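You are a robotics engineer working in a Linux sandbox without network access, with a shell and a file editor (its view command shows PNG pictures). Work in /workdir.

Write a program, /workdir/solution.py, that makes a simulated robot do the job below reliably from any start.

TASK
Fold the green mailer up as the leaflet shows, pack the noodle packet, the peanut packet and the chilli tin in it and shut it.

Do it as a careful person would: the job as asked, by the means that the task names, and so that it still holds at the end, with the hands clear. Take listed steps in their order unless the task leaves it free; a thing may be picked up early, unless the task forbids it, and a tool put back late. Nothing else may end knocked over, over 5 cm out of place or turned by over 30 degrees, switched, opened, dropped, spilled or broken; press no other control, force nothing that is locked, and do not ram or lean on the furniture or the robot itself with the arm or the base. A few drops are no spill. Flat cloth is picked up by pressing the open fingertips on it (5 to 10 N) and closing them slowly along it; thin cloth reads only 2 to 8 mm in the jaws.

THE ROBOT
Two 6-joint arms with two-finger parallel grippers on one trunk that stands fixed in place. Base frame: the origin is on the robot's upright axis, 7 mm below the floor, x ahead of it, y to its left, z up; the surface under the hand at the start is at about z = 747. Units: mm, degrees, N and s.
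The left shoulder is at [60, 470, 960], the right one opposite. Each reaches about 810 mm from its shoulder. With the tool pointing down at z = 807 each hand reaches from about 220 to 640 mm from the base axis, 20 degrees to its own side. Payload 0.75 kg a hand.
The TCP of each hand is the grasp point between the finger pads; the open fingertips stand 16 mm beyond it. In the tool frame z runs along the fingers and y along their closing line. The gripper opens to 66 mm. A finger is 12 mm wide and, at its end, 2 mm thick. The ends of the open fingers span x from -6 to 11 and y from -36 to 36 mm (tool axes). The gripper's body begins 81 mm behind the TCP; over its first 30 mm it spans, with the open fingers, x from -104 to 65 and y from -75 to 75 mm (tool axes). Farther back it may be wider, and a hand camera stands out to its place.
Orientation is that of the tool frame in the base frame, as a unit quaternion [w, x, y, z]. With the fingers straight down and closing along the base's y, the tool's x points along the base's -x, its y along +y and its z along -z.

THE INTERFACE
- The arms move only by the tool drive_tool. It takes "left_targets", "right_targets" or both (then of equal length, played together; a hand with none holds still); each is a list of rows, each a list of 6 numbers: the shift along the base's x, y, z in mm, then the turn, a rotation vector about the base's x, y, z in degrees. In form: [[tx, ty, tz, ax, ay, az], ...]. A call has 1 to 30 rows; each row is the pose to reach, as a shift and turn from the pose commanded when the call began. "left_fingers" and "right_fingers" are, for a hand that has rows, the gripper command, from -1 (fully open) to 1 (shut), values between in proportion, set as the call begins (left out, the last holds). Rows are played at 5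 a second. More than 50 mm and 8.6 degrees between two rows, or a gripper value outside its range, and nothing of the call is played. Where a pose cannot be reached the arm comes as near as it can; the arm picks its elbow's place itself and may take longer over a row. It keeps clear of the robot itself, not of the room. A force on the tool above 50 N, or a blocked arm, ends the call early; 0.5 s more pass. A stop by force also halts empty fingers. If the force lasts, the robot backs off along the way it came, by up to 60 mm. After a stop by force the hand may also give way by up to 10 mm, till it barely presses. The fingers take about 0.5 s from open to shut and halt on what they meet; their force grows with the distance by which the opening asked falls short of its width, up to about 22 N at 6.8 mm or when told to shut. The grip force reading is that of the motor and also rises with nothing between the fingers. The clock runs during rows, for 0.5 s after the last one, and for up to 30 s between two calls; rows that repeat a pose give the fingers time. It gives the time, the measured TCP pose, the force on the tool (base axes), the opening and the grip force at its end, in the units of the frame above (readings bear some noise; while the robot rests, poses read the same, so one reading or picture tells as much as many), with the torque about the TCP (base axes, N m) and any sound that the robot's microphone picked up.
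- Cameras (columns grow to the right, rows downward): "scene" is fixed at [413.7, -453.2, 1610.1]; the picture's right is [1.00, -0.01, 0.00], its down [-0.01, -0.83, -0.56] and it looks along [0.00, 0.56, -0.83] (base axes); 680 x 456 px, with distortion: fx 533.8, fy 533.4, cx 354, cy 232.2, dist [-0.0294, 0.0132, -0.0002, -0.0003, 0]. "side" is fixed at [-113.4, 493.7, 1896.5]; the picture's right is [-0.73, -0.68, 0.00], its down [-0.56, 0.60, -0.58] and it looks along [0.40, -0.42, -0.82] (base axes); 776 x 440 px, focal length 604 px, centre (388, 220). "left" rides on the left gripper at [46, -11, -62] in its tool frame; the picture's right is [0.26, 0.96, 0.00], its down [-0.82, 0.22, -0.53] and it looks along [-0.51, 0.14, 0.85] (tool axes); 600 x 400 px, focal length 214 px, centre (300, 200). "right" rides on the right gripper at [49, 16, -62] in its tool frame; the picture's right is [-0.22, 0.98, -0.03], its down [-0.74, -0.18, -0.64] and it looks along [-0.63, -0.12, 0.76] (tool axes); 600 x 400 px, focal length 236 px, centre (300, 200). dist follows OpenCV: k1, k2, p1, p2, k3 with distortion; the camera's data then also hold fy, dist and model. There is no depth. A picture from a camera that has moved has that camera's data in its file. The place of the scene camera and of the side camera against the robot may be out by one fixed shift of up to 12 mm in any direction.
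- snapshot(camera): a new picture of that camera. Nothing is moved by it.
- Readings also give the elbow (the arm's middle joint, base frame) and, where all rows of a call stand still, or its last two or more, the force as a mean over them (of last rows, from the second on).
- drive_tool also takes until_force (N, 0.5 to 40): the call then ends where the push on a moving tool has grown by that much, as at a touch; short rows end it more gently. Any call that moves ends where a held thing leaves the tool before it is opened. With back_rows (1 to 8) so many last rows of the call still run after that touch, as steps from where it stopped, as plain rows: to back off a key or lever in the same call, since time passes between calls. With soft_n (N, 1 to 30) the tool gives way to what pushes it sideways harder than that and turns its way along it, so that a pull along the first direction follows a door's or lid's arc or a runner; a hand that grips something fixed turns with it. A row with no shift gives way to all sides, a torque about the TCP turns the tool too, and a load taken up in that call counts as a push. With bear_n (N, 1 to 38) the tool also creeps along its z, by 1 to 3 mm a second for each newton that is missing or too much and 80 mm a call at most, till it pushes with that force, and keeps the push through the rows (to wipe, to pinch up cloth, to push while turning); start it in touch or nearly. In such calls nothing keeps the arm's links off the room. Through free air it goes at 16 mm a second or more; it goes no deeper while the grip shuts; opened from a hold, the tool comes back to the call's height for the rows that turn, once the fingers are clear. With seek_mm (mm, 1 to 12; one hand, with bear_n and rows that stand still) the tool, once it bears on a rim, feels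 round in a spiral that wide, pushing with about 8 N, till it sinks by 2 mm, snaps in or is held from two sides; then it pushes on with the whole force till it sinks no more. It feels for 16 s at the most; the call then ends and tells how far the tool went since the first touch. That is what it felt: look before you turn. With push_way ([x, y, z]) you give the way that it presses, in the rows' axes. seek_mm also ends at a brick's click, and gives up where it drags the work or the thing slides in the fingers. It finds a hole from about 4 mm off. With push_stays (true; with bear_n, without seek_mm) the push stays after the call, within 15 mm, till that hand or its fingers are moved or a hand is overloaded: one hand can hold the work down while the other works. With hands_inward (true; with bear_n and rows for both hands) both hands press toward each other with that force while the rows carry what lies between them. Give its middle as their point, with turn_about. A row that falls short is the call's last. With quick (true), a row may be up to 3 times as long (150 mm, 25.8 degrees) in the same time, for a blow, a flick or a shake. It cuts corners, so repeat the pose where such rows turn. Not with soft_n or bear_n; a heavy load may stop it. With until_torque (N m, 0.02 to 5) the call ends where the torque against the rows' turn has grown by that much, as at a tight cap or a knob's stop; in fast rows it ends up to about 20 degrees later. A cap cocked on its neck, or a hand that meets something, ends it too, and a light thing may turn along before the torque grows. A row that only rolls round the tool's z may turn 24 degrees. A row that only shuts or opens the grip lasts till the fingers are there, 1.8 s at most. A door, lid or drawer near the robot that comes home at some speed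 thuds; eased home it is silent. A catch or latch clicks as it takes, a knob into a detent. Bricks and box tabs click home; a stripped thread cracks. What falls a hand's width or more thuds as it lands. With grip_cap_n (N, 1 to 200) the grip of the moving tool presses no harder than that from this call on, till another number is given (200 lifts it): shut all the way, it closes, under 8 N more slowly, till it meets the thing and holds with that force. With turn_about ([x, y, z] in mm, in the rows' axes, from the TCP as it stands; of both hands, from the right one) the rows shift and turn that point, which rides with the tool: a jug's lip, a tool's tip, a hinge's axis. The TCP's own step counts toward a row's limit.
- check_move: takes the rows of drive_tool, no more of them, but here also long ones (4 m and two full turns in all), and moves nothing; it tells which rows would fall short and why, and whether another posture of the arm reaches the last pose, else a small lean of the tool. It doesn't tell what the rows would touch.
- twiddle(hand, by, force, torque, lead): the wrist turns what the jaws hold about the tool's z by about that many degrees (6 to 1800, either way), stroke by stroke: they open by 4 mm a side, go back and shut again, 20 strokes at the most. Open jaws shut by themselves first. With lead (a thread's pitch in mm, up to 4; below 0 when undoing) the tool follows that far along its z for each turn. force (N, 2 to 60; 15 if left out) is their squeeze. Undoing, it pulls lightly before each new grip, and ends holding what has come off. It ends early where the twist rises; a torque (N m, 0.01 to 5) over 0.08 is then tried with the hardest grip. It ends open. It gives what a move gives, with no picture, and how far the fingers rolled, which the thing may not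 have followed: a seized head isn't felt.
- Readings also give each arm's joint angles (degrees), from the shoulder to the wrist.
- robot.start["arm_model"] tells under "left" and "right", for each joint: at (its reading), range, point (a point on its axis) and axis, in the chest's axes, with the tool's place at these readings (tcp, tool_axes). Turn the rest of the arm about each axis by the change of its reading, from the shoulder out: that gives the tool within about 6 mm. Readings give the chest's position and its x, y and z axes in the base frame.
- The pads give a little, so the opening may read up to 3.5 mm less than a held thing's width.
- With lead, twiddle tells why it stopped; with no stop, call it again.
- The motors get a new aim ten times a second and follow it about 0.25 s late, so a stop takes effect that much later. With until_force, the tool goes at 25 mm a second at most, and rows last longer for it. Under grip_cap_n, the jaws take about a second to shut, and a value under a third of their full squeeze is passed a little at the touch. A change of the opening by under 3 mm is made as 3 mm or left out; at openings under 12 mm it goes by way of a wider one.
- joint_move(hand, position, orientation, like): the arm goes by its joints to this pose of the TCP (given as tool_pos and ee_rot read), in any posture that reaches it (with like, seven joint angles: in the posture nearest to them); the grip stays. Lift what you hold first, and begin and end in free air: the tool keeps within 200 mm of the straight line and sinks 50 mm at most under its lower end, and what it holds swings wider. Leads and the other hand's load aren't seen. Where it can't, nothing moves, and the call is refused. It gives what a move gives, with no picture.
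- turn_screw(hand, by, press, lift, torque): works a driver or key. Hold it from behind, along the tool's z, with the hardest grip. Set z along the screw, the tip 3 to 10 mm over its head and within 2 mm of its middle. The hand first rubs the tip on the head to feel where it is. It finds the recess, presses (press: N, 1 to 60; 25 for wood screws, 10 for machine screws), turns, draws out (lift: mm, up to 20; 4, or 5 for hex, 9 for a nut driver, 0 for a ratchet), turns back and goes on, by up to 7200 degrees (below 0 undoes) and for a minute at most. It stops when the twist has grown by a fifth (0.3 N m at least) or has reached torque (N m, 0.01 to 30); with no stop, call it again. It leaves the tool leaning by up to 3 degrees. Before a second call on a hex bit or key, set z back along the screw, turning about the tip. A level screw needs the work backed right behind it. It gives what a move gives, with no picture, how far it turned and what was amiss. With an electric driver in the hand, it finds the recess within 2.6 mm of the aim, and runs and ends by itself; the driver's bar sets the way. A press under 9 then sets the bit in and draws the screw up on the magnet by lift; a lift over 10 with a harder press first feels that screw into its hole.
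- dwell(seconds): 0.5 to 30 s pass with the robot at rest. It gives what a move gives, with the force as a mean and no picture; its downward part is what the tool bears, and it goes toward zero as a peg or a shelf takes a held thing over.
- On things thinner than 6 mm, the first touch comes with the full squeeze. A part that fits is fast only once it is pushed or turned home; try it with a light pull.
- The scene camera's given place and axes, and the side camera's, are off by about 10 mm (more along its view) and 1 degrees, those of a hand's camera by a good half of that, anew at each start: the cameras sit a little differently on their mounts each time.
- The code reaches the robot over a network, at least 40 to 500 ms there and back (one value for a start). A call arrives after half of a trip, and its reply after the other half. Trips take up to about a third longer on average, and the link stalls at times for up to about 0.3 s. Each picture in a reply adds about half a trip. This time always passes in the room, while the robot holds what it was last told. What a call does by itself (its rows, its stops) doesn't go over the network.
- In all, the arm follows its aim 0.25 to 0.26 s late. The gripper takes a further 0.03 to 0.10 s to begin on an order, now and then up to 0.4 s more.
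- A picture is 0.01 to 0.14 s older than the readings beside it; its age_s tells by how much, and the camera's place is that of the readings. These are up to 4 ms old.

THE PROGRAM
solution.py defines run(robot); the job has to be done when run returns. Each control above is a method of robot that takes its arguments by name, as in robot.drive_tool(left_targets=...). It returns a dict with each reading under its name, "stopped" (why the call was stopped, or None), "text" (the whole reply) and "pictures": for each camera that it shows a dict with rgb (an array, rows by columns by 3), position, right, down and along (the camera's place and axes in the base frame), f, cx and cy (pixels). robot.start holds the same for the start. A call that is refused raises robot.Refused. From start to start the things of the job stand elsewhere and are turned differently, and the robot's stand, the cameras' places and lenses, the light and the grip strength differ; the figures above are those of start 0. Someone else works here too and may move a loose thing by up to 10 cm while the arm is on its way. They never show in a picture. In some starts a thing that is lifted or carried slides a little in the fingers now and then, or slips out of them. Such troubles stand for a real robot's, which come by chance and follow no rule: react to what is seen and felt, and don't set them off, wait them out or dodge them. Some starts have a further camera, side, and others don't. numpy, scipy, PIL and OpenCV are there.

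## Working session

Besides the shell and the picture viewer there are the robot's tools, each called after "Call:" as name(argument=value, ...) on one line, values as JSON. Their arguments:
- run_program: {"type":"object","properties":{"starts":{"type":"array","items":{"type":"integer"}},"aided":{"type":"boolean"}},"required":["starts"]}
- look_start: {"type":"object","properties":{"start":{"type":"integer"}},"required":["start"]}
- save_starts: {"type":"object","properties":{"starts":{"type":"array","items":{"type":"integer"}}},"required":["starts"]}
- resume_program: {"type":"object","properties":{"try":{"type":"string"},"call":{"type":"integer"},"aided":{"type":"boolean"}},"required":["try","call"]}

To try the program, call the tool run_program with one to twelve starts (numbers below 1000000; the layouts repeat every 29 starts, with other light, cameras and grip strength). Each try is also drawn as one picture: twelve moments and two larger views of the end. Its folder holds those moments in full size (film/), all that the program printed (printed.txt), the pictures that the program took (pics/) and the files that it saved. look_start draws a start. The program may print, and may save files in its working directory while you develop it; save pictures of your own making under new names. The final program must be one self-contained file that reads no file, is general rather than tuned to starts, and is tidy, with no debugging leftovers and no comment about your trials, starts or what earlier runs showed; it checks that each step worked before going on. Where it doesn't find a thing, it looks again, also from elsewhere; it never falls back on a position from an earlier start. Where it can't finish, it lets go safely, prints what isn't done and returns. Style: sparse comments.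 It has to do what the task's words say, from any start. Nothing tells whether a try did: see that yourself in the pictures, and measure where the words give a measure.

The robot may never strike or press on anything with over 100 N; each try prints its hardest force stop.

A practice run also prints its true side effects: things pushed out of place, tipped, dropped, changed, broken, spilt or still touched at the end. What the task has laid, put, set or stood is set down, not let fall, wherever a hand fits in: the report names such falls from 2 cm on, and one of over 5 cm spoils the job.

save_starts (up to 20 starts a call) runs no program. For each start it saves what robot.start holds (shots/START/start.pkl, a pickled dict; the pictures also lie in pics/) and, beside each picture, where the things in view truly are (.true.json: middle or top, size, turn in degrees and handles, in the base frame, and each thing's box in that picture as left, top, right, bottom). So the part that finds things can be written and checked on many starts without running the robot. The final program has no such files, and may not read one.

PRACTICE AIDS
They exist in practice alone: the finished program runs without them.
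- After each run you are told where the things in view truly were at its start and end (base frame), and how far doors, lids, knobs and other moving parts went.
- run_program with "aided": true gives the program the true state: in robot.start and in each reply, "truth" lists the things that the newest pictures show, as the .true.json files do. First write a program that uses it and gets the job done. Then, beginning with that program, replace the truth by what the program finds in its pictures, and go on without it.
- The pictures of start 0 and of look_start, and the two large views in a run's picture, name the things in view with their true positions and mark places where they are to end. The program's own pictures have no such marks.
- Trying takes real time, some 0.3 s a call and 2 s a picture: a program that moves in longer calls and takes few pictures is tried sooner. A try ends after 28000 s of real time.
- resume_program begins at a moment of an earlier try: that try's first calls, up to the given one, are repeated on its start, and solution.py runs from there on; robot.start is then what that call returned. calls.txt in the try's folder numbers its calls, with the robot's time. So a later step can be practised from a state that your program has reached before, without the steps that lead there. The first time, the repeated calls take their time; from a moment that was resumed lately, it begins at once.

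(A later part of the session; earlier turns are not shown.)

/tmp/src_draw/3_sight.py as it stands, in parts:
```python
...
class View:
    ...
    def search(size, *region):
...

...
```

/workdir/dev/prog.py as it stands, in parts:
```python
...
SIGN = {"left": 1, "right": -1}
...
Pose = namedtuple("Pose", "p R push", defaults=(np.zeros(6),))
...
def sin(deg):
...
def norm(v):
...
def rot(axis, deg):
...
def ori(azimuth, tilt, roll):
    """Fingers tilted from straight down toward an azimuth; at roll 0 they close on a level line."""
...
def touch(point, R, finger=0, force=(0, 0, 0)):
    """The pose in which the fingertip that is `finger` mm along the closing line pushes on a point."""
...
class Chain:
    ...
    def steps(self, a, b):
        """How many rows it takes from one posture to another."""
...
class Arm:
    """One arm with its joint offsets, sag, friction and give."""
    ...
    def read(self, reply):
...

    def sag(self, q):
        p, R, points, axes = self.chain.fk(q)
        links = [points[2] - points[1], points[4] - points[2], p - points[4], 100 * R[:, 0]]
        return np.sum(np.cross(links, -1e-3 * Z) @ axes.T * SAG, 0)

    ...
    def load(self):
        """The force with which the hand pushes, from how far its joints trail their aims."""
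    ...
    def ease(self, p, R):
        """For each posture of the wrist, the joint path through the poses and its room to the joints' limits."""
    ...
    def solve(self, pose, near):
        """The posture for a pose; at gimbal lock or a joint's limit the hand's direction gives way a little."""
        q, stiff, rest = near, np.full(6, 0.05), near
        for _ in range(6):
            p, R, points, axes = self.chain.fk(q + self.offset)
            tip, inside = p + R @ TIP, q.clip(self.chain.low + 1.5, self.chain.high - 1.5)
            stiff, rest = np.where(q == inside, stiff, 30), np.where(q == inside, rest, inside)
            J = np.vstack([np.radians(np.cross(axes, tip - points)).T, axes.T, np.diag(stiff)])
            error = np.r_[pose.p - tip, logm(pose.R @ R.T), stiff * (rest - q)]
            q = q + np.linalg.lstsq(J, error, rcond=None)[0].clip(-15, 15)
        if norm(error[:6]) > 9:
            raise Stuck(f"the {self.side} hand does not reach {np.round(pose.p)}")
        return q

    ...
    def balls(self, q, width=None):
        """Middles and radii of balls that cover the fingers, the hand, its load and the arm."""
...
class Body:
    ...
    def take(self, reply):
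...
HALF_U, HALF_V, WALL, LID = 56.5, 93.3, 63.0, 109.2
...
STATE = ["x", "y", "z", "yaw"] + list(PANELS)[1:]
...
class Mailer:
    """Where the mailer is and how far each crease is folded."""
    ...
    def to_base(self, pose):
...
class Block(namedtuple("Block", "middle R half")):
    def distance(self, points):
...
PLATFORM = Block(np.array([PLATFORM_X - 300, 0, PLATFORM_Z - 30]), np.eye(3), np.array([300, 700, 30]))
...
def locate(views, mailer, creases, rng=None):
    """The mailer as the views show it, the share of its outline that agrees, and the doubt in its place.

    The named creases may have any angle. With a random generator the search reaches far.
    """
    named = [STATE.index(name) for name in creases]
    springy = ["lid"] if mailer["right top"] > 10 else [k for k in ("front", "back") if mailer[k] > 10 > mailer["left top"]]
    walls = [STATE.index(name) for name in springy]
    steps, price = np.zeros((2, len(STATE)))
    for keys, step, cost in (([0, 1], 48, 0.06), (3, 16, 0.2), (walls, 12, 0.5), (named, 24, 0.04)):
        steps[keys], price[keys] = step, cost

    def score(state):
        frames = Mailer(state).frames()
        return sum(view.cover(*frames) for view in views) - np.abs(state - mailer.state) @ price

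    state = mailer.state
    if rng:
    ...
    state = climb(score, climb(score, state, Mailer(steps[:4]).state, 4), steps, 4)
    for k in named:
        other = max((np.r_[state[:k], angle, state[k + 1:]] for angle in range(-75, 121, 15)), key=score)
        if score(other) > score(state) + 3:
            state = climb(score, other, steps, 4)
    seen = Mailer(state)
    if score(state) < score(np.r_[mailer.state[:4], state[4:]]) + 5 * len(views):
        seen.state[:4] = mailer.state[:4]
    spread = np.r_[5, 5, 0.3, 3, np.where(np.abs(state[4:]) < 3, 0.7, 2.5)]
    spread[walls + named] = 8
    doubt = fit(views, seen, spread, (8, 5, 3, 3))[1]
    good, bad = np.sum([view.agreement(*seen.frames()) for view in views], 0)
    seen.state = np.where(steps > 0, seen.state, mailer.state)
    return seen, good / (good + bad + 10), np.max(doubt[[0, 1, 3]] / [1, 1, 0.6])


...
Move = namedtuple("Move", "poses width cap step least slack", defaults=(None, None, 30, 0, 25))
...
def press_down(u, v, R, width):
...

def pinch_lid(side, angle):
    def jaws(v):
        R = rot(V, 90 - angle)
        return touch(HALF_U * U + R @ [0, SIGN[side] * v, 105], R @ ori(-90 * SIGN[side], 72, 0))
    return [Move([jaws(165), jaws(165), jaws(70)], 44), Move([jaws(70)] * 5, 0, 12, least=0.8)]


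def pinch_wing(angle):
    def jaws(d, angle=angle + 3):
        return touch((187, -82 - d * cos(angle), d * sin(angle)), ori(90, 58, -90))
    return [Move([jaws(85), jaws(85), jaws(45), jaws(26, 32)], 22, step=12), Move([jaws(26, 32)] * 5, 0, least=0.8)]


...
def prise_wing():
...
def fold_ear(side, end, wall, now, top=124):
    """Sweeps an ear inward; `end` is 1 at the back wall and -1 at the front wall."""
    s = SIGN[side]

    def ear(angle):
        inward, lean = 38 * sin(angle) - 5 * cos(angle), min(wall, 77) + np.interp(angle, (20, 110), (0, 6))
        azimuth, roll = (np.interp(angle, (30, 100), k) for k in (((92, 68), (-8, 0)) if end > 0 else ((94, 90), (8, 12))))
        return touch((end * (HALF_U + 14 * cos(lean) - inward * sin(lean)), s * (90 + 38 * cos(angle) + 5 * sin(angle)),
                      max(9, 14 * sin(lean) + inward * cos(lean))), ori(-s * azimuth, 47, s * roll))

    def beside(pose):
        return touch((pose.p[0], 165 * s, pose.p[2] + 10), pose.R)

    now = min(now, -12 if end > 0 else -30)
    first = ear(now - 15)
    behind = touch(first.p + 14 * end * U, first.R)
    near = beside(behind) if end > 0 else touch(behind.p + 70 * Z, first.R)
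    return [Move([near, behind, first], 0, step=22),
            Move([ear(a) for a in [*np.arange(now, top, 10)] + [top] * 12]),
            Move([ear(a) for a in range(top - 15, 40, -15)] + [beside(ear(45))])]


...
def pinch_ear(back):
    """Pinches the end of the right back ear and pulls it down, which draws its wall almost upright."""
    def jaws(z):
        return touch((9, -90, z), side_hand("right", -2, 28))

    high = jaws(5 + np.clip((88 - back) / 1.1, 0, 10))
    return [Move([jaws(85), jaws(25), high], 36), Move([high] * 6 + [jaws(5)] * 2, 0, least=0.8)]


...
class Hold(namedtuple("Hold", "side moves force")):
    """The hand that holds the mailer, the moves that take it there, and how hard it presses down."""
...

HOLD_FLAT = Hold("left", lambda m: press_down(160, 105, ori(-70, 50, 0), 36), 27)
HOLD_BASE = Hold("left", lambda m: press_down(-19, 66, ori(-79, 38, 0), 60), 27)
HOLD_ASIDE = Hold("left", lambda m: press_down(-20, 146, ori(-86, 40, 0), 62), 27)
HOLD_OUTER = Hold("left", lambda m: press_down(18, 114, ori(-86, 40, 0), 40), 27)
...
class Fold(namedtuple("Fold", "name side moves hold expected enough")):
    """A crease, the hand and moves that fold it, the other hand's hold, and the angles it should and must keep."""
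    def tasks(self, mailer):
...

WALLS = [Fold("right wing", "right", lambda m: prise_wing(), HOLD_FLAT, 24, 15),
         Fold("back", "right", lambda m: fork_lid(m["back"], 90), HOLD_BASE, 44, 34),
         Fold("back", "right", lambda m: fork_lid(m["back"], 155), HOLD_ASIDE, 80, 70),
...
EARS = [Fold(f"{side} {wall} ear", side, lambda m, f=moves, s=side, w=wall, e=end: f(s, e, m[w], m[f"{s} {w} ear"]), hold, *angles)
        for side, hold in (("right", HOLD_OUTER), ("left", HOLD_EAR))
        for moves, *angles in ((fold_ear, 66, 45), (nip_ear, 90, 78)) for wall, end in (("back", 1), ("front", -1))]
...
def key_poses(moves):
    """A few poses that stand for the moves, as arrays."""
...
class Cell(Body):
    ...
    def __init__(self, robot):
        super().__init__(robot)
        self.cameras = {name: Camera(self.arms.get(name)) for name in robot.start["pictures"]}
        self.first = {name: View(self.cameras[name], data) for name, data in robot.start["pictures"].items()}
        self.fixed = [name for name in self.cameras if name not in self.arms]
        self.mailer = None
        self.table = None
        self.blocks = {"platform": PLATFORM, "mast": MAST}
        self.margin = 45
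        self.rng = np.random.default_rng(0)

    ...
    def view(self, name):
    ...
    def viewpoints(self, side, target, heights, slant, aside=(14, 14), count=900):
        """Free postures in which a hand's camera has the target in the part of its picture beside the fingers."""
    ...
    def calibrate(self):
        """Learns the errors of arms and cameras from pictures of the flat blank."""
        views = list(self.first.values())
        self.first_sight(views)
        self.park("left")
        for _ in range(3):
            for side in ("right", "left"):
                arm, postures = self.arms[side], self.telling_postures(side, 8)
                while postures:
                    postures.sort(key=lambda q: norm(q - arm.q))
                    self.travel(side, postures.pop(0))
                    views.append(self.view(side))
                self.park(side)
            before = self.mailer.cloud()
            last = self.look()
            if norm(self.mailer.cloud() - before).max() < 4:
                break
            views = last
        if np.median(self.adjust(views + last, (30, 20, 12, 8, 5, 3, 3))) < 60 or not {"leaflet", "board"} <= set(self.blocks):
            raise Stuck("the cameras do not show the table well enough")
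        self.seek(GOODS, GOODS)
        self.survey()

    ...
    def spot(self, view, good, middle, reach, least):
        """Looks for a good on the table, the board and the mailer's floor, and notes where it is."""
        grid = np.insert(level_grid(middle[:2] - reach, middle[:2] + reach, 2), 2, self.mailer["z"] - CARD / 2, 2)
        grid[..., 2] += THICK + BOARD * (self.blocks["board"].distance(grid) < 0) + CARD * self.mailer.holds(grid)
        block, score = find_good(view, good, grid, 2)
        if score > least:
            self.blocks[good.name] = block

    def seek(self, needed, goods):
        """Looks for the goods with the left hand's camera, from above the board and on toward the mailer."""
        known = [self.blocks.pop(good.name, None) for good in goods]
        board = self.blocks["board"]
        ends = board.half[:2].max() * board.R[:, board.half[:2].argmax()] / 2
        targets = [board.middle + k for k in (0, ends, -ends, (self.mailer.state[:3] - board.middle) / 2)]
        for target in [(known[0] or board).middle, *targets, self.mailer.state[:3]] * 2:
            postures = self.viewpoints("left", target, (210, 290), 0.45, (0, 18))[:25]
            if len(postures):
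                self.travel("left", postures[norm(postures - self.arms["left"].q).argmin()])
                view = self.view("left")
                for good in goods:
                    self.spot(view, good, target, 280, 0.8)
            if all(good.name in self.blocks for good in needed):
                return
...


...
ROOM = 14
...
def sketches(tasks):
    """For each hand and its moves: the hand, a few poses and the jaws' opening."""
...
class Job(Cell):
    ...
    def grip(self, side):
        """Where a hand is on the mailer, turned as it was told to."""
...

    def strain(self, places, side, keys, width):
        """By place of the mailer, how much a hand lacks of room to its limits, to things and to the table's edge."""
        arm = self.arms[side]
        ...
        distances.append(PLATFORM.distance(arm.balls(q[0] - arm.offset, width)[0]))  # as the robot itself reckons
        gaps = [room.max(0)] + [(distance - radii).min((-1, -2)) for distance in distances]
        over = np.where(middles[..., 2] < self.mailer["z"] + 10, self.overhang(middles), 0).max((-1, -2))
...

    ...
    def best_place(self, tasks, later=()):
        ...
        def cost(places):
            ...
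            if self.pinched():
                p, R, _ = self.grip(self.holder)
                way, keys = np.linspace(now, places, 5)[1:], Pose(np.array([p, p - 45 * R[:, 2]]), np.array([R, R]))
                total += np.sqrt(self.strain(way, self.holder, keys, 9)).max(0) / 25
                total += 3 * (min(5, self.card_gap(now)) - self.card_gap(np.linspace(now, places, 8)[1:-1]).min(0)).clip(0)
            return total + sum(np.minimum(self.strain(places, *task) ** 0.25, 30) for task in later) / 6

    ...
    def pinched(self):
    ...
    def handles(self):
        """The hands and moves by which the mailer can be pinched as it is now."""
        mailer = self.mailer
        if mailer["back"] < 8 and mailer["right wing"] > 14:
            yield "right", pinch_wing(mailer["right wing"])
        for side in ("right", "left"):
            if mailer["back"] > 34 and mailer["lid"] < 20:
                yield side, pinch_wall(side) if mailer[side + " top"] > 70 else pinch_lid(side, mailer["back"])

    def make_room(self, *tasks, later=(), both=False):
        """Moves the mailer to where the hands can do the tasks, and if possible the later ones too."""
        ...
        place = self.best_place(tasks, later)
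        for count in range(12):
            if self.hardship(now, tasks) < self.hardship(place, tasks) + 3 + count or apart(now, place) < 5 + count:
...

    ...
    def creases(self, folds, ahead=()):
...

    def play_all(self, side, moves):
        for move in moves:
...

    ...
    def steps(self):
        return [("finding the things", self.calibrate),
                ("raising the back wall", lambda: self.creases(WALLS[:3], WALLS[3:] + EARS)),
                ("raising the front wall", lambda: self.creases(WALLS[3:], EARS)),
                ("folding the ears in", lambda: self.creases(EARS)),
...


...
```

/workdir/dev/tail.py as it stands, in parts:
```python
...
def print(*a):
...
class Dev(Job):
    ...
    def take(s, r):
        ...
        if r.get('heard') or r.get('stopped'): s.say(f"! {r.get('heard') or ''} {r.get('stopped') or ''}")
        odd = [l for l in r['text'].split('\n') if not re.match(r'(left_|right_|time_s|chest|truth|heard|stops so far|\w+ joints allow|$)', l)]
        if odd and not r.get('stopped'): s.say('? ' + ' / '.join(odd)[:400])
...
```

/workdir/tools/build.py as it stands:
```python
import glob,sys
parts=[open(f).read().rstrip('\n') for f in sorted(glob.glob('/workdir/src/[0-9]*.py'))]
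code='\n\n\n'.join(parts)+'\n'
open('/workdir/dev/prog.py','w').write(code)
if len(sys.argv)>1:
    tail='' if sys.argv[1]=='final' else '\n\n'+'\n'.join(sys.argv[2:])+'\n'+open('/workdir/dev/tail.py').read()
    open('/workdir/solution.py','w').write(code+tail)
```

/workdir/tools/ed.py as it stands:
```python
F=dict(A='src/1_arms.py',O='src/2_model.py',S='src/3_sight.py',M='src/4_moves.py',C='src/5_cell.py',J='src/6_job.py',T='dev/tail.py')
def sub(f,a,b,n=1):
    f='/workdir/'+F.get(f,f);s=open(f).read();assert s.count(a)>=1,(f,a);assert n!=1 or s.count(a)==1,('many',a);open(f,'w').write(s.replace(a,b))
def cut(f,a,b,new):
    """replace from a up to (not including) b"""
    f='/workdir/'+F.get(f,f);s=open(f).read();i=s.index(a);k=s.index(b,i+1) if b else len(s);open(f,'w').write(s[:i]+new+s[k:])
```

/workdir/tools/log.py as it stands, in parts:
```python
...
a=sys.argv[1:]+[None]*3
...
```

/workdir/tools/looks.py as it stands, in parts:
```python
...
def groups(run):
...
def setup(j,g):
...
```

```bash
cd /workdir && python3 - <<'E'
import sys; sys.path.insert(0,'tools')
from ed import *
sub('C','''        self.margin = 45
''','''        self.sightings = {}
        self.margin = 45
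''')
sub('C','''"""Looks for a good on the table, the board and the mailer's floor, and notes where it is."""''','''"""Looks for a good on table, board and the mailer's floor; where it was before, half the likeness will do."""''')
sub('C','''        if score > least:
            self.blocks[good.name] = block
''','''        before = self.sightings.get(good.name)
        if score > (least / 2 if before and norm(before.middle - block.middle) < 6 else least):
            self.blocks[good.name] = self.sightings[good.name] = block
''')
sub('C','''        known = [self.blocks.pop(good.name, None) for good in goods]
''','''        for good in goods:
            self.blocks.pop(good.name, None)
''')
sub('C','''        for target in [(known[0] or board).middle, *targets, self.mailer.state[:3]] * 2:
            postures = self.viewpoints("left", target, (210, 290), 0.45, (0, 18))[:25]
''','''        targets = [self.sightings.get(goods[0].name, board).middle, *targets, self.mailer.state[:3]]
        for slant, target in product((0.45, 0.9), targets):
            postures = self.viewpoints("left", target, (210, 290), slant, (0, 18))[:25]
''')
sub('S','''    springy = ["lid"] if mailer["right top"] > 10 else [k for k in ("front", "back") if mailer[k] > 10 > mailer["left top"]]
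''','''    springy = [k for k in ("front", "back") if mailer[k] > 10 > mailer["left top"]] + ["lid"] * int(mailer["back"] > 10)
''')
sub('M','np.clip((88 - back) / 1.1, 0, 10)','np.clip((87 - back) / 1.1, 0, 10)')
sub('M','now = min(now, -12 if end > 0 else -30)','now = min(now, -24 if end > 0 else -30)')
cut('M','def pinch_lid(side, angle):','def pinch_wing(','''def pinch_lid(side, angle, wing):
    def jaws(v, inward):
        R = rot(V, 90 - angle)
        return touch(HALF_U * U + R @ [-inward, SIGN[side] * v, 105], R @ ori(-90 * SIGN[side], 72, 0))
    return [Move([jaws(v, k * sin(wing)) for v, k in ((165, 30), (165, 30), (110, 30), (70, 0))], 44 + 40 * sin(wing)),
            Move([jaws(70, 0)] * 5, 0, 12, least=0.8)]


''')
sub('J','pinch_lid(side, mailer["back"])','pinch_lid(side, lean, mailer[side + " wing"])')
sub('J','''        mailer = self.mailer
        if mailer["back"] < 8 and''','''        mailer, lean = self.mailer, self.mailer["back"] + 0.4 * self.mailer["lid"]
        if mailer["back"] < 8 and''')
sub('J','def strain(self, places, side, keys, width):','def strain(self, places, side, keys, width, wrists=(0, 1)):')
sub('J','gaps = [room.max(0)] +','gaps = [room.take(wrists, 0).max(0)] +')
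sub('J','''                p, R, _ = self.grip(self.holder)
                way, keys = np.linspace(now, places, 5)[1:], Pose(np.array([p, p - 45 * R[:, 2]]), np.array([R, R]))
                total += np.sqrt(self.strain(way, self.holder, keys, 9)).max(0) / 25
''','''                p, R, _ = self.grip(self.holder)
                way, keys = np.linspace(now, places, 6)[1:], Pose(np.array([p, p - 45 * R[:, 2]]), np.array([R, R]))
                total += np.sqrt(self.strain(way, self.holder, keys, 9, [self.arms[self.holder].wrist()])).max(0) / 25
''')
sub('A','''    def sag(self, q):''','''    def wrist(self):
        return int(self.q[4] * self.chain.signs[4] < 0)

    def sag(self, q):''')
sub('J','for count in range(12):','for count in range(0, 12, 3 if self.pinched() else 1):')
cut('M','HOLD_FLAT = ','HOLD_BASE = ','')
sub('M','''HOLD_ASIDE = ''','''HOLD_WING = Hold("left", lambda m: press_down(160, 105, ori(-55, 56, 0), 36), 27)
HOLD_FLAT_EAR = Hold("left", lambda m: press_down(88, 116, ori(-65, 54, 0), 36), 27)
HOLD_ASIDE = ''')
sub('M','''WALLS = [Fold("right wing", "right", lambda m: prise_wing(), HOLD_FLAT, 24, 15),
         Fold("back",''','''# The nearer the hold lies to the line of the prising push, the less the blank turns away from it.
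PRISES = [Fold("right wing", "right", lambda m: prise_wing(), hold, 28, 15) for hold in (HOLD_WING, HOLD_FLAT_EAR, HOLD_BASE)]
WALLS = [Fold("back",''')
sub('J','''    def play_all(self, side, moves):''','''    def raise_back(self):
        for fold in PRISES:
            self.make_room(*fold.tasks(self.mailer))
            if self.strain(self.mailer.state[:4], *sketches(fold.tasks(self.mailer))[1]) < (ROOM + 2) ** 4:
                break
        self.creases([fold] + WALLS[:2], WALLS[2:] + EARS)

    def play_all(self, side, moves):''')
sub('J','lambda: self.creases(WALLS[:3], WALLS[3:] + EARS)','self.raise_back')
sub('J','self.creases(WALLS[3:], EARS)','self.creases(WALLS[2:], EARS)')
E
python3 tools/build.py; cat > tools/wallbench.py <<'E'
import sys,re;sys.path.insert(0,'/workdir/tools')
from looks import *
def one(run):
    d='/workdir/runs/'+run;L=open(d+'/log.txt').read();a,b=[int(re.search(r'#(\d+) \d+s STEP %d'%k,L)[1]) for k in (2,4)]
    j=load(run,9999,Off);out=[]
    for g in [g for g in groups(run) if a<=g[-1]['n']<=b+20][::3]:
        for noside in (0,1):
            t=setup(j,g);m=j.mailer
            for k in STATE[4:]:
                if abs(m[k]-t[k])>25:m[k]=t[k]
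            views=[j.view(k) for k in j.pics if not(noside and k=='side')]
            s=locate(views,m,())[0];s=locate(views,s,())[0];out.append([noside]+[s[k]-t[k] for k in ('front','back','lid')])
    o=np.array(out);return run+' lid %.0f '%t['lid']+' | '.join(' '.join(f'{x.mean():.1f}±{x.std():.1f}' for x in o[o[:,0]==k,1:].T) for k in (0,1))
if __name__=='__main__':
    from multiprocessing import Pool
    for r in Pool(2).imap(one,sys.argv[1:]):print(r)
E
python3 tools/wallbench.py 154_start{25,6,21,28,5,24} 142_start{9,17}
```

```text
154_start25 lid -8 1.2±1.1 -2.0±1.5 3.1±2.2 | 0.7±0.6 -1.5±2.9 2.4±4.4
154_start6 lid -6 0.8±0.7 -1.3±0.9 2.3±1.5 | 0.2±1.0 -1.1±1.0 2.2±1.9
154_start21 lid -5 1.3±1.5 -0.9±0.8 1.1±1.1 | 2.7±4.7 -0.8±0.6 1.0±0.8
154_start28 lid -3 1.1±0.9 -1.2±1.1 1.8±1.5 | 1.5±3.0 -0.8±0.4 1.2±0.5
154_start5 lid -1 1.7±0.9 -0.1±1.3 0.4±1.8 | 1.2±1.0 -1.5±5.1 2.2±7.2
154_start24 lid -1 2.1±3.5 -1.5±0.6 2.2±0.9 | 2.5±3.1 -2.1±0.6 3.1±0.8
142_start9 lid -7 1.7±1.4 -0.4±0.7 0.8±0.9 | 1.1±5.7 -0.9±0.7 1.4±1.0
142_start17 lid -8 1.5±2.2 -1.4±1.0 4.8±5.1 | 1.5±2.3 -1.8±1.2 5.6±5.4
```

```bash
cd /workdir && python3 - <<'E'
import sys; sys.path.insert(0,'tools')
from ed import *
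sub('S','''    springy = [k for k in ("front", "back") if mailer[k] > 10 > mailer["left top"]] + ["lid"] * int(mailer["back"] > 10)
''','''    springy = ["lid"] if mailer["right top"] > 10 else [k for k in ("front", "back") if mailer[k] > 10 > mailer["left top"]]
''')
sub('S','''    for keys, step, cost in (([0, 1], 48, 0.06),''','''    steps[STATE.index("lid")] = mailer["back"] > 10
    for keys, step, cost in (([0, 1], 48, 0.06),''')
E
python3 tools/build.py; python3 tools/wallbench.py 154_start{25,6,5,24}; UPTO=2 timeout 500 python3 tools/dry.py 2 3 4 8 9 13 14 15 19 22 23 25 28 | cut -c1-200
```

```text
154_start25 lid -8 1.2±1.1 -2.8±1.2 4.4±1.8 | 0.8±0.6 -4.9±3.2 7.4±3.8
154_start6 lid -6 0.8±0.7 -2.4±0.6 3.9±1.0 | 0.4±1.0 -2.5±0.9 4.4±1.7
154_start5 lid -1 1.7±1.0 -1.3±0.4 2.2±0.6 | 1.1±1.0 -0.9±0.8 1.3±1.2
154_start24 lid -1 2.1±3.4 -1.8±0.3 2.6±0.5 | 2.4±3.0 -2.0±0.5 2.8±0.7
2 / 1>333,-71,-14 / | 108s 17h cpu4
3 / 1>265,-148,-18 10>300,-145,-5 / | 126s 21h cpu9
4 / 1>194,-237,2 10>297,-231,-6 10>298,-230,-4 / | 145s 24h cpu13
8 / 2.1>395,-268,12(1:j1-7) 1.1>392,-260,11 1.1>388,-263,8 10>383,-256,4(1:j1-4 card:boar4) 10>389,-259,4 / | 165s 29h cpu23
9 / 1.1>312,-163,-11 0.1>312,-163,-11 / | 115s 22h cpu13
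13 / 2.1>332,-214,2 1.1>330,-183,-1 10>361,-198,-0 / | 147s 27h cpu22
14 / 1>330,-161,-5 / | 106s 17h cpu5
15 / 1.1>330,-146,-1 0.1>330,-146,-1 10>378,-179,-4 / | 122s 18h cpu13
19 / 1>289,-106,-22 10>318,-126,-10 / | 128s 22h cpu9
22 / 2.1>220,-155,-15(card:boar3) 0.1>220,-155,-15(card:boar3) 10>301,-189,-5 / | 137s 23h cpu22
23 / 2.1>332,-231,8 1.1>329,-213,6 10>345,-194,1 / | 142s 23h cpu21
25 / 2>300,-119,25 3>304,-137,-5 / | 140s 25h cpu10
28 / 2.1>372,-198,-3(1:j11) 0.1>372,-198,-3(1:j11) <folding the back: the left hand does not reach [530. -90. 774.]> <folding the back: the left hand does not reach [530. -90. 774.]> 10>391,-197,-3 / 
```

```bash
cd /workdir && python3 - <<'E'
import sys; sys.path.insert(0,'tools')
from ed import *
sub('S','''    spread[walls + named] = 8
''','''    spread[4:][steps[4:] > 0] = 8
''')
E
python3 tools/build.py; cat > /tmp/r.py <<'E'
import sys,pickle;sys.path[:0]=['/workdir/tools','/workdir/dev']
from spot import *
st=pickle.load(open('shots/28/start.pkl','rb'));a=Arm(st,'left')
m=Mailer([372,-198,746,-3.])
for R in (ori(-55,56,0),ori(-70,45,0),ori(-55,40,0),ori(-80,56,0)):
    K=m.to_base(key_poses(press_down(160,105,R,36)));q,room=a.ease(*K[:2]);print(room.round(),q[0,-1].round())
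for run,n in (('154_start4',78),):
    j=load(run,n);a=j.arms['right'];mid,r=a.balls(a.q_cmd-a.offset,66);print(a.q.round(),(PLATFORM.distance(mid)-r).min(),j.mailer.state[:4])
print(PLATFORM)
E
python3 /tmp/r.py; python3 tools/log.py 154_start4 75 92 2 | cut -c1-150; grep -B4 "PRINT folding the back" runs/154_start18/log.txt | cut -c1-140
```

```text
[0. 0.] [ 48.  70.  47.  47.  12. -52.]
[-14. -14.] [ 45.  84.  11.  27.  47. -40.]
[-13. -13.] [ 48.  83.  11.   8.  47. -13.]
[-17. -17.] [ 41.  87.  11.  50.  47. -66.]
[ 17.  29. 113.   7.  35.  13.] 179.9204433898422 [ 245.7 -225.7  744.4   -2.9]
Block(middle=array([-117,    0,  809]), R=array([[1., 0., 0.],
       [0., 1., 0.],
       [0., 0., 1.]]), half=array([300, 700,  30]))
154_start4 75 ? head pan, tilt: [-22.9, 52.3]
75 go1 r(187,-107,43) e(0,0,-1) L(-1,0,2) w66
76 ? head pan, tilt: [-22.9, 52.3]
76 r(186,-108,4) e(-1,-1,0) L(1,1,-5) w66
77 ? head pan, tilt: [-22.9, 52.3] Rwing=2
77 r(187,-108,6) e(0,-3,-1) L(0,5,2) w57
78 ? head pan, tilt: [-22.9, 52.3]
78 r(186,-109,4) e(-1,-1,0) L(-2,0,-1) w66
79 ? head pan, tilt: [-22.9, 52.3]
79 r(186,-107,4) e(-1,-1,-0) L(0,4,-6) w60
80 ? head pan, tilt: [-22.9, 52.3] Rwing=58
80 r(186,-93,47) e(-1,3,2) L(2,3,-1) w38
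81 ? head pan, tilt: [-22.9, 52.3] Rwing=25
81 r(189,-112,72) e(2,0,-1) L(-1,0,1) w66
82 ? head pan, tilt: [-22.9, 52.3]
82 go1 r(107,-119,228) e(0,0,-1) L(0,0,1) w66
85 look (246,-226,744,-3) Rwing:25/25
85 CREASE back
85 PLACE (280,-224,744,-12)
86 ? head pan, tilt: [-22.9, 52.3]
86 go1 r(186,-157,40) e(-1,0,-0) L(2,1,-2) w66
87 ? head pan, tilt: [-22.9, 52.3]
87 r(187,-111,17) e(0,-7,3) L(4,6,-10) w22
88 ? head pan, tilt: [-22.9, 52.3] Rwing=30
88 r(188,-111,17) e(1,-7,3) L(4,6,-9) w2
89 ? head pan, tilt: [-22.9, 52.3]
89 r(188,-111,17) e(0,0,0) L(0,0,-3) w2
90 ? head pan, tilt: [-22.9, 52.3]
90 l(37,67,5) e(0,-1,1) L(-2,6,1) w60
91 ? head pan, tilt: [-22.9, 52.3]
91 l(35,76,31) e(0,0,-3) L(1,-2,0) w60
#149 234s   go1 l(-21,64,33) e(-2,-2,3) L(2,-2,-4) w60
#151 234s look (242,-183,736,-11) d(0,0,0,-0) err(0,-1,-1,-1)
#152 236s ? left hand out of reach, approached as far as the arm can: row 3 (row 3: the arm would meet the robot's body; short by 8.0 mm and
#152 236s   l(-19,62,34) e(0,0,0) L(0,0,0) w60
PRINT folding the back: row 3 (row 3: the arm would meet the robot's body; short by 8.0 mm and 0.0 degrees)
```

```bash
cd /workdir && python3 - <<'E'
import sys; sys.path.insert(0,'tools')
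from ed import *
sub('A','''        q, stiff, rest = near, np.full(6, 0.05), near
''','''        limits = self.chain.low + 1.5, self.chain.high - 1.5
        q, stiff, rest = near.clip(*limits), np.full(6, 0.05), near
''')
sub('A','q.clip(self.chain.low + 1.5, self.chain.high - 1.5)','q.clip(*limits)')
sub('T','(left_|right_|time_s','(left_|right_|head pan|time_s')
cut('J','    def raise_back(self):','    def play_all(','''    def raise_back(self):
        def strain(fold):
            return self.strain(self.mailer.state[:4], *sketches(fold.tasks(self.mailer))[1])

        self.make_room(*PRISES[0].tasks(self.mailer), later=WALLS[0].tasks(self.mailer))
        prising = min(PRISES, key=lambda fold: max(strain(fold), (ROOM + 2) ** 4))
        self.creases([prising] + WALLS[:2], WALLS[2:] + EARS)

''')
E
python3 tools/build.py; python3 tools/wallbench.py 154_start{25,5}; (timeout 1500 python3 tools/dry.py 28 8 4 22 13 25 18 16 > /tmp/dry.txt &) ; sleep 480; cut -c1-420 /tmp/dry.txt
```

```text
154_start25 lid -8 1.2±1.1 -2.0±1.5 3.2±2.2 | 0.7±0.6 -4.0±4.1 5.9±5.2
154_start5 lid -1 1.7±1.0 -0.4±0.9 0.8±1.4 | 1.1±1.0 -2.4±4.1 3.3±5.8
28 / 2.1>372,-198,-3(1:j11) 0.1>372,-198,-3(1:j11) 10>391,-196,-3 / 10>457,-202,12 / 10>421,-199,7 10>421,-223,17 10>427,-195,15 / 10>428,-170,12 20>403,-101,-3 / / 10>420,-60,-17(card:boar4) / -(card:boar4) 10>412,-70,-2 / 10>400,-111,-6 / | 776s 121h cpu72
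8 / 2.1>395,-268,12(1:j1-7) 0.1>395,-268,12 2>384,-259,6(1:j1-6) 10>393,-260,5 / 10>456,-254,17(1:j11 card:boar5) / 10>408,-261,17 -(0:j1-1 0:nood-3) 10>406,-259,10(0:j12) 10>436,-254,42 10>406,-265,13 / 10>532,-1,3 / 10>540,-2,-24(card:boar5) -(card:boar5) -(card:boar5) / 10>537,46,-3 / 10>549,53,15 10>548,20,-16 / 10>450,-165,-6(1:j12) / | 819s 133h cpu81
4 / 2>228,-255,10 10>297,-230,-6 10>301,-234,-4 / 10>381,-238,8 / 10>357,-238,9 10>346,-267,9(0:j14) 10>401,-239,8 10>296,-290,17 10>348,-252,3 / 10>311,-230,-0 20>335,-138,-17 / 10>362,-126,-14 / 10>353,-124,-22(0:j11) / 10>375,-109,-5 / / | 787s 113h cpu60
22 / 1.1>254,-159,-27(1:j10 card:boar2) 0.1>254,-159,-27(1:j10 card:boar2) 10>299,-189,-5 / 10>379,-186,-0 / 10>347,-213,23 10>424,-193,16 10>378,-209,29 10>395,-204,15 / 10>348,-190,12 20>325,-120,-1 / 10>349,-110,-11 / 10>390,-67,-36 / 10>361,-55,-9 / / | 736s 109h cpu63
13 / 2.1>333,-213,2 1.1>332,-187,-1 10>366,-199,1 / 10>427,-194,10 / 10>383,-235,13 10>426,-192,17 10>412,-219,21 / 10>376,-188,7 20>368,-113,-7 / / 10>400,-69,-31 / 10>375,-52,-8 / / | 758s 119h cpu65
25 / 2>292,-109,-7 10>381,-135,-2 / / 10>381,-145,-0 / 10>346,-123,-2 / 10>358,-122,-11 / 10>366,-68,-15 / 10>362,-68,-10 / / | 686s 105h cpu37
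18 / 10>271,-165,-14(card:boar4) 10>303,-185,-7 / 10>379,-189,-2 / 10>318,-184,10 10>330,-204,13 10>366,-193,-3 10>385,-214,14 10>403,-200,8 10>391,-219,16 / 10>370,-191,3 20>342,-122,-7 / 10>352,-114,-12 / 10>378,-62,-22 / 10>367,-59,-9 / / | 873s 148h cpu77
16 / 10>301,-223,-5 / 10>386,-220,10 / 10>319,-245,13 10>413,-224,13 10>335,-240,23 10>379,-229,10 / 10>325,-213,3 20>325,-127,-3 / 10>343,-119,-14 10>353,-115,-13 / 10>362,-89,-19 / 10>389,-92,-3 / / | 758s 119h cpu61
```

```bash
cd /workdir && python3 tools/log.py 154_start24 305 335 1 | cut -c1-130 | grep -v "held thing"; python3 tools/log.py 154_start24 455 492 1 | cut -c1-130 | grep -v "held thing"
```

```text
154_start24 307 look (326,-121,742,-3) Louter:20/16 front:91/85
308 l(6,163,82) e(3,4,-3) L(-1,0,2) w30 Louter=52
309 l(10,100,85) e(3,4,1) L(2,-6,-7) w66 Louter=90 Ltop=12
310 l(14,74,55) e(7,5,2) L(4,-10,-7) w66 Ltop=63 Linner=13
311 l(9,72,46) e(2,1,3) L(-9,15,-1) w63 Ltop=83
312 l(10,74,39) e(4,2,2) L(-48,81,29) w54 Ltop=94
314 l(6,79,29) e(2,3,-2) L(0,-2,-0) w42 M=329,-115,743,-4,0 Lbe=89 Ltop=98 Lfe=89 Linner=42
315 l(2,81,24) e(0,1,-3) L(0,0,0) w29 Linner=56
316 l(2,83,23) e(1,-1,-0) L(1,-2,-0) w23 Linner=63
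318 l(-5,84,29) e(-2,-6,-0) L(-9,16,13) w20 M=329,-115,746,-3,2 Ltop=89 Linner=76
319 l(-4,86,26) e(-1,-4,6) L(-3,6,3) w23 M=329,-115,743,-3,0
320 l(-4,85,29) e(-1,-5,0) L(-4,8,7) w17 M=329,-114,745,-3,1 Ltop=78 Linner=90
321 l(-4,87,21) e(-1,-3,1) L(0,1,1) w23 M=329,-114,743,-3,0 Ltop=82 Linner=86
322 l(-4,87,27) e(-1,-3,-2) L(-5,9,9) w14 M=328,-114,746,-3,2 Ltop=72 Linner=100
322 PRINT locking the left side: the wall does not close
323 l(-24,87,74) e(-1,1,-4) L(1,-1,2) w66 M=328,-114,743,-3,0 Louter=52 Ltop=58 Linner=54
331 r(-21,-125,83) e(-1,-1,-2) L(-10,-9,17) w28 M=330,-113,743,-2,0 back=82
154_start24 455 r(65,-107,131) e(-1,-1,2) L(3,3,-2) w2 lid=3 Rwing=-8
456 r(76,-175,129) e(1,1,0) L(-3,-2,1) w44 Rwing=-4
460 look (344,-113,742,-11) Rwing:-4/-4
460 PLACE (356,-113,742,-14)
463 l(3,108,44) e(0,1,-0) L(17,-18,-25) w8 M=346,-100,776,-10,21
465 l(3,90,46) e(0,-1,-0) L(2,-2,-18) w8 M=344,-106,743,-10,0 Router=18 Rtop=6 Rinner=5
468 look (344,-113,742,-11) err(2,-1,0,-1) Router:22/18
469 r(4,-160,86) e(1,-1,2) L(-2,-1,3) w30 Router=56
470 r(8,-98,83) e(1,-1,-1) L(-3,-3,-1) w66 Router=90 Rtop=13 Rinner=11
471 r(9,-73,52) e(3,-4,-1) L(-4,-2,-0) w66 Rtop=66
472 r(9,-71,45) e(2,-1,3) L(1,3,-2) w63 Rtop=84
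473 r(10,-72,41) e(3,-1,4) L(2,4,-2) w53 Rtop=99
475 r(6,-77,29) e(2,-1,-2) L(-9,-12,15) w40 Rbe=90 Rinner=38 Rfe=90
476 r(4,-81,25) e(2,-1,-1) L(-6,-6,4) w30 Rinner=52
477 r(4,-83,25) e(3,1,1) L(-4,-3,0) w23 Rinner=60
479 r(0,-84,32) e(3,6,3) L(-7,-10,18) w21 M=343,-106,746,-11,2 Rtop=95 Rinner=67
480 r(-5,-85,23) e(-2,6,3) L(-3,-7,5) w24 M=343,-106,743,-11,0 Ltop=86
481 r(-5,-86,30) e(-2,5,1) L(-5,-10,16) w18 M=342,-106,746,-12,2 Rtop=83 Rinner=84
482 r(-3,-88,21) e(0,3,1) L(1,0,-3) w23 M=342,-107,743,-12,0 Linner=93
483 r(-4,-89,29) e(-1,2,0) L(-3,-6,12) w12 M=342,-107,747,-12,3 Ltop=88 Rtop=71 Rinner=104
483 PRINT locking the right side: the wall does not close
484 r(-23,-88,81) e(-1,-1,1) L(2,3,3) w66 M=342,-107,743,-12,0
```

```bash
cd /workdir && python3 - <<'E'
import sys; sys.path.insert(0,'tools')
from ed import *
sub('S','''    spread = np.r_[5, 5, 0.3, 3, np.where(np.abs(state[4:]) < 3, 0.7, 2.5)]
    spread[4:][steps[4:] > 0] = 8
''','''    spread = np.r_[5, 5, 0.3, 3, np.where((np.abs(state) < 3) & (steps == 0), 0.7, 2.5)[4:]]
    spread[walls + named] = 8
''')
sub('J','''        for _ in range(3):
            if self.arms[side].width > 12:''','''        for _ in range(7):
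            if self.arms[side].width > 11:''')
E
python3 tools/build.py dev; python3 tools/wallbench.py 154_start{25,5}; ls shots | wc -l; for d in shots/*/; do ls $d/pics | grep -c side.png; done | sort | uniq -c
```

```text
154_start25 lid -8 1.2±1.1 -1.8±0.8 2.9±1.2 | 0.7±0.6 -4.1±4.0 6.2±4.9
154_start5 lid -1 1.7±1.0 -0.8±0.7 1.3±1.0 | 1.1±1.0 -0.9±1.5 1.3±2.0
41
     40 1
```

Call:
run_program(starts=[2,8,12,13,16,18,20,23,25,26,27,28], aided=true)

```text
start 2: the program ran to its end; ended at 1131 s after 650 calls; force stops 0; side effects: none; picture: runs/157_start2/film.png
truly, at the start (base frame, mm): green mailer middle [346.0, -75.0, 732.0], turned -108.0 degrees; noodle packet middle [377.0, 270.0, 748.0], turned 150.0 degrees; green mailer inside top [350.0, -76.0, 733.0], turned -108.0 degrees; peanut packet middle [474.0, 223.0, 747.0], turned 65.0 degrees; chilli tin middle [572.0, 212.0, 747.0], turned -169.0 degrees; small goods board middle [467.0, 245.0, 735.0], turned -102.0 degrees; green mailer front wall middle [263.0, -48.0, 732.0], turned to 0.0 degrees (shut 90.0, open 0.0); napkin middle [594.0, 448.0, 746.0], its own corners [[627.0, 489.0, 749.0], [682.0, 362.0, 739.0], [536.0, 393.0, 731.0], [504.0, 538.0, 731.0]], 25% lying open; green mailer left inner wall middle [406.0, 110.0, 732.0], turned to 0.0 degrees (shut 90.0, open 0.0); green mailer right front ear middle [228.0, -158.0, 732.0], turned to -0.0 degrees (shut 90.0, open 0.0); green mailer right outer wall middle [308.0, -194.0, 732.0], turned to -0.0 degrees (shut 90.0, open 0.0); green mailer left front ear middle [299.0, 61.0, 732.0], turned to -0.0 degrees (shut 90.0, open 0.0); green mailer left wall top middle [396.0, 77.0, 732.0], turned to 0.0 degrees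 (shut 90.0, open 0.0); green mailer right wall top middle [297.0, -227.0, 732.0], turned to 0.0 degrees (shut 90.0, open 0.0); green mailer back wall middle [430.0, -102.0, 732.0], turned to -0.0 degrees (shut 90.0, open 0.0); green mailer left outer wall middle [385.0, 44.0, 732.0], turned to -0.0 degrees (shut 90.0, open 0.0)
truly, at the end (base frame, mm): green mailer middle [371.0, -48.0, 732.0], turned -97.0 degrees; noodle packet middle [377.0, -56.0, 760.0], turned 83.0 degrees; peanut packet middle [379.0, -22.0, 741.0], turned -6.0 degrees; small goods board middle [467.0, 245.0, 735.0], turned -102.0 degrees; napkin middle [594.0, 448.0, 746.0], its own corners [[627.0, 489.0, 749.0], [682.0, 362.0, 739.0], [536.0, 393.0, 731.0], [504.0, 538.0, 731.0]], 25% lying open; green mailer right wall top middle [361.0, -138.0, 795.0], turned to 85.7 degrees (shut 90.0, open 0.0); green mailer right outer wall middle [360.0, -141.0, 764.0], turned to 89.6 degrees (shut 90.0, open 0.0); green mailer right inner wall middle [361.0, -134.0, 765.0], turned to 93.9 degrees (shut 90.0, open 0.0); green mailer right lid wing middle [363.0, -128.0, 770.0], turned to 95.5 degrees (shut 90.0, open 0.0); green mailer left wall top middle [382.0, 41.0, 795.0], turned to 91.6 degrees (shut 90.0, open 0.0); green mailer lid middle [372.0, -48.0, 793.0], turned to 91.5 degrees (shut 90.0, open 0.0); green mailer left outer wall middle [382.0, 45.0, 764.0], turned to 89.6 degrees (shut 90.0, open 0.0)
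truly, parts that move: green mailer front wall turns from 90 (shut) to 0 (open) degrees: 0 at the start, 0 to 159.4 on the way, 89.4 at the end; green mailer left inner wall turns from 90 (shut) to 0 (open) degrees: 0 at the start, 0 to 110.6 on the way, 87.7 at the end; green mailer right front ear turns from 90 (shut) to 0 (open) degrees: -0 at the start, -67.6 to 172 on the way, 89.5 at the end; green mailer right outer wall turns from 90 (shut) to 0 (open) degrees: -0 at the start, -0 to 90.4 on the way, 89.6 at the end; green mailer left front ear turns from 90 (shut) to 0 (open) degrees: -0 at the start, -67.6 to 172 on the way, 89.5 at the end; green mailer left wall top turns from 90 (shut) to 0 (open) degrees: 0 at the start, 0 to 99 on the way, 91.6 at the end; green mailer right wall top turns from 90 (shut) to 0 (open) degrees: 0 at the start, 0 to 99.7 on the way, 85.7 at the end; green mailer back wall turns from 90 (shut) to 0 (open) degrees: -0 at the start, -0.1 to 91.2 on the way, 90.9 at the end
locking the left side: the tabs did not click
locking the right side: the tabs did not click
marks 0:0 1:54 2:128 3:165 4:264 5:363 6:480 7:558 8:615 9:643 sim 1130 real 2100

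start 8: the program ran to its end; ended at 278 s after 212 calls; force stops 0; side effects: none; picture: runs/157_start8/film.png
truly, at the start (base frame, mm): green mailer middle [435.0, -279.0, 747.0], turned -98.0 degrees; noodle packet middle [402.0, 5.0, 764.0], turned -175.0 degrees; green mailer inside top [439.0, -279.0, 749.0], turned -98.0 degrees; peanut packet middle [404.0, 108.0, 763.0], turned -27.0 degrees; chilli tin middle [361.0, 186.0, 763.0], turned -172.0 degrees; small goods board middle [375.0, 113.0, 750.0], turned 5.0 degrees; green mailer front wall middle [348.0, -266.0, 747.0], turned to 0.0 degrees (shut 90.0, open 0.0); green mailer left inner wall middle [463.0, -86.0, 747.0], turned to 0.0 degrees (shut 90.0, open 0.0); green mailer left front ear middle [366.0, -152.0, 747.0], turned to -0.0 degrees (shut 90.0, open 0.0); green mailer left wall top middle [458.0, -120.0, 747.0], turned to 0.0 degrees (shut 90.0, open 0.0); green mailer left outer wall middle [453.0, -155.0, 747.0], turned to -0.0 degrees (shut 90.0, open 0.0); green mailer right front ear middle [333.0, -380.0, 747.0], turned to -0.0 degrees (shut 90.0, open 0.0); green mailer right outer wall middle [417.0, -402.0, 747.0], turned to -0.0 degrees (shut 90.0, open 0.0); green mailer back wall middle [522.0, -291.0, 747.0], turned to -0.0 degrees (shut 90.0, open 0.0); green mailer left back ear middle [537.0, -177.0, 747.0], turned to 0.0 degrees (shut 90.0, open 0.0); green mailer right wall top middle [412.0, -437.0, 747.0], turned to 0.0 degrees (shut 90.0, open 0.0)
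truly, at the end (base frame, mm): green mailer middle [367.0, -241.0, 747.0], turned -86.0 degrees; noodle packet middle [399.0, 21.0, 764.0], turned -177.0 degrees; green mailer inside top [371.0, -240.0, 749.0], turned -86.0 degrees; peanut packet middle [404.0, 123.0, 763.0], turned -28.0 degrees; chilli tin middle [363.0, 202.0, 763.0], turned -173.0 degrees; green mailer right inner wall middle [379.0, -434.0, 747.0], turned to 0.0 degrees (shut 90.0, open 0.0); green mailer right wall top middle [377.0, -400.0, 747.0], turned to -0.0 degrees (shut 90.0, open 0.0); green mailer right outer wall middle [375.0, -365.0, 747.0], turned to 0.0 degrees (shut 90.0, open 0.0); green mailer right front ear middle [288.0, -361.0, 747.0], turned to 0.1 degrees (shut 90.0, open 0.0); green mailer right back ear middle [461.0, -350.0, 747.0], turned to 0.0 degrees (shut 90.0, open 0.0); green mailer front wall middle [279.0, -246.0, 747.0], turned to 0.1 degrees (shut 90.0, open 0.0); green mailer right lid wing middle [548.0, -333.0, 756.0], turned to 21.9 degrees (shut 90.0, open 0.0); green mailer back wall middle [455.0, -235.0, 747.0], turned to 0.1 degrees (shut 90.0, open 0.0); green mailer lid middle [541.0, -230.0, 747.0], turned to -0.1 degrees (shut 90.0, open 0.0); small goods board middle [375.0, 130.0, 750.0], turned 4.0 degrees; green mailer left front ear middle [273.0, -132.0, 748.0], turned to 1.1 degrees (shut 90.0, open 0.0)
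truly, parts that move: green mailer front wall turns from 90 (shut) to 0 (open) degrees: 0 at the start, -0.1 to 0.1 on the way, 0.1 at the end; green mailer left inner wall turns from 90 (shut) to 0 (open) degrees: 0 at the start, 0 to 0.2 on the way, 0.2 at the end; green mailer left front ear turns from 90 (shut) to 0 (open) degrees: -0 at the start, -0 to 4.3 on the way, 1.1 at the end; green mailer left wall top turns from 90 (shut) to 0 (open) degrees: 0 at the start, 0 to 0.1 on the way, 0.1 at the end; green mailer left outer wall turns from 90 (shut) to 0 (open) degrees: -0 at the start, -0 to 5.4 on the way, 0 at the end; green mailer right front ear turns from 90 (shut) to 0 (open) degrees: -0 at the start, -0 to 0.1 on the way, 0.1 at the end; green mailer right outer wall turns from 90 (shut) to 0 (open) degrees: -0 at the start, -0 to 0.8 on the way, 0 at the end; green mailer back wall turns from 90 (shut) to 0 (open) degrees: -0 at the start, -0 to 0.9 on the way, 0.1 at the end
folding the back: row 1 (row 1: joint 2 at its end (1 is at the shoulder); short by 11.0 mm and 1.0 degrees)
folding the back: row 1 (row 1: joint 2 at its end (1 is at the shoulder); short by 13.0 mm and 1.0 degrees)
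folding the back: row 1 (row 1: joint 2 at its end (1 is at the shoulder); short by 14.0 mm and 1.0 degrees)
folding the back: row 3 (row 3: joint 2 at its end (1 is at the shoulder); short by 5.0 mm and 1.0 degrees)
folding the back: row 4 (row 4: joint 2 at its end (1 is at the shoulder); short by 7.0 mm and 1.0 degrees)
folding the back: row 4 (row 4: joint 2 at its end (1 is at the shoulder); short by 8.0 mm and 1.0 degrees)
STUCK step 1: the back does not stay folded
marks 0:0 1:50 sim 278 real 451

start 12: the program ran to its end; ended at 801 s after 544 calls; force stops 0; side effects: none; picture: runs/157_start12/film.png
truly, at the start (base frame, mm): green mailer middle [331.0, -129.0, 747.0], turned -90.0 degrees; noodle packet middle [297.0, 224.0, 764.0], turned 72.0 degrees; green mailer inside top [335.0, -129.0, 749.0], turned -90.0 degrees; peanut packet middle [385.0, 182.0, 763.0], turned -5.0 degrees; chilli tin middle [452.0, 210.0, 763.0], turned -78.0 degrees; green mailer front wall middle [243.0, -129.0, 747.0], turned to 0.0 degrees (shut 90.0, open 0.0); green mailer back wall middle [419.0, -128.0, 747.0], turned to -0.0 degrees (shut 90.0, open 0.0); small goods board middle [379.0, 206.0, 750.0], turned -99.0 degrees; green mailer left outer wall middle [330.0, -4.0, 747.0], turned to -0.0 degrees (shut 90.0, open 0.0); green mailer left front ear middle [244.0, -14.0, 747.0], turned to -0.0 degrees (shut 90.0, open 0.0); green mailer left back ear middle [417.0, -13.0, 747.0], turned to 0.0 degrees (shut 90.0, open 0.0); green mailer left wall top middle [330.0, 31.0, 747.0], turned to 0.0 degrees (shut 90.0, open 0.0); green mailer right outer wall middle [331.0, -254.0, 747.0], turned to -0.0 degrees (shut 90.0, open 0.0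); green mailer right front ear middle [245.0, -244.0, 747.0], turned to -0.0 degrees (shut 90.0, open 0.0); green mailer right back ear middle [418.0, -243.0, 747.0], turned to 0.0 degrees (shut 90.0, open 0.0); green mailer left inner wall middle [330.0, 66.0, 747.0], turned to 0.0 degrees (shut 90.0, open 0.0)
truly, at the end (base frame, mm): green mailer middle [376.0, -68.0, 747.0], turned -99.0 degrees; noodle packet middle [381.0, -71.0, 775.0], turned 81.0 degrees; green mailer inside top [380.0, -69.0, 749.0], turned -99.0 degrees; peanut packet middle [387.0, -44.0, 757.0], turned -9.0 degrees; chilli tin middle [377.0, -110.0, 757.0], turned -80.0 degrees; napkin middle [536.0, 434.0, 762.0], its own corners [[567.0, 478.0, 765.0], [632.0, 356.0, 755.0], [484.0, 375.0, 747.0], [439.0, 517.0, 747.0]], 25% lying open; small goods board middle [379.0, 206.0, 750.0], turned -99.0 degrees; green mailer right wall top middle [362.0, -157.0, 811.0], turned to 81.5 degrees (shut 90.0, open 0.0); green mailer right outer wall middle [361.0, -160.0, 779.0], turned to 89.6 degrees (shut 90.0, open 0.0); green mailer right inner wall middle [362.0, -153.0, 781.0], turned to 97.7 degrees (shut 90.0, open 0.0); green mailer right lid wing middle [364.0, -147.0, 785.0], turned to 95.0 degrees (shut 90.0, open 0.0); green mailer lid middle [376.0, -68.0, 808.0], turned to 91.3 degrees (shut 90.0, open 0.0); green mailer back wall middle [431.0, -77.0, 779.0], turned to 91.1 degrees (shut 90.0, open 0.0); green mailer tuck flap middle [323.0, -60.0, 778.0], turned to 88.3 degrees (shut 90.0, open 0.0); green mailer front wall middle [320.0, -59.0, 779.0], turned to 89.2 degrees (shut 90.0, open 0.0)
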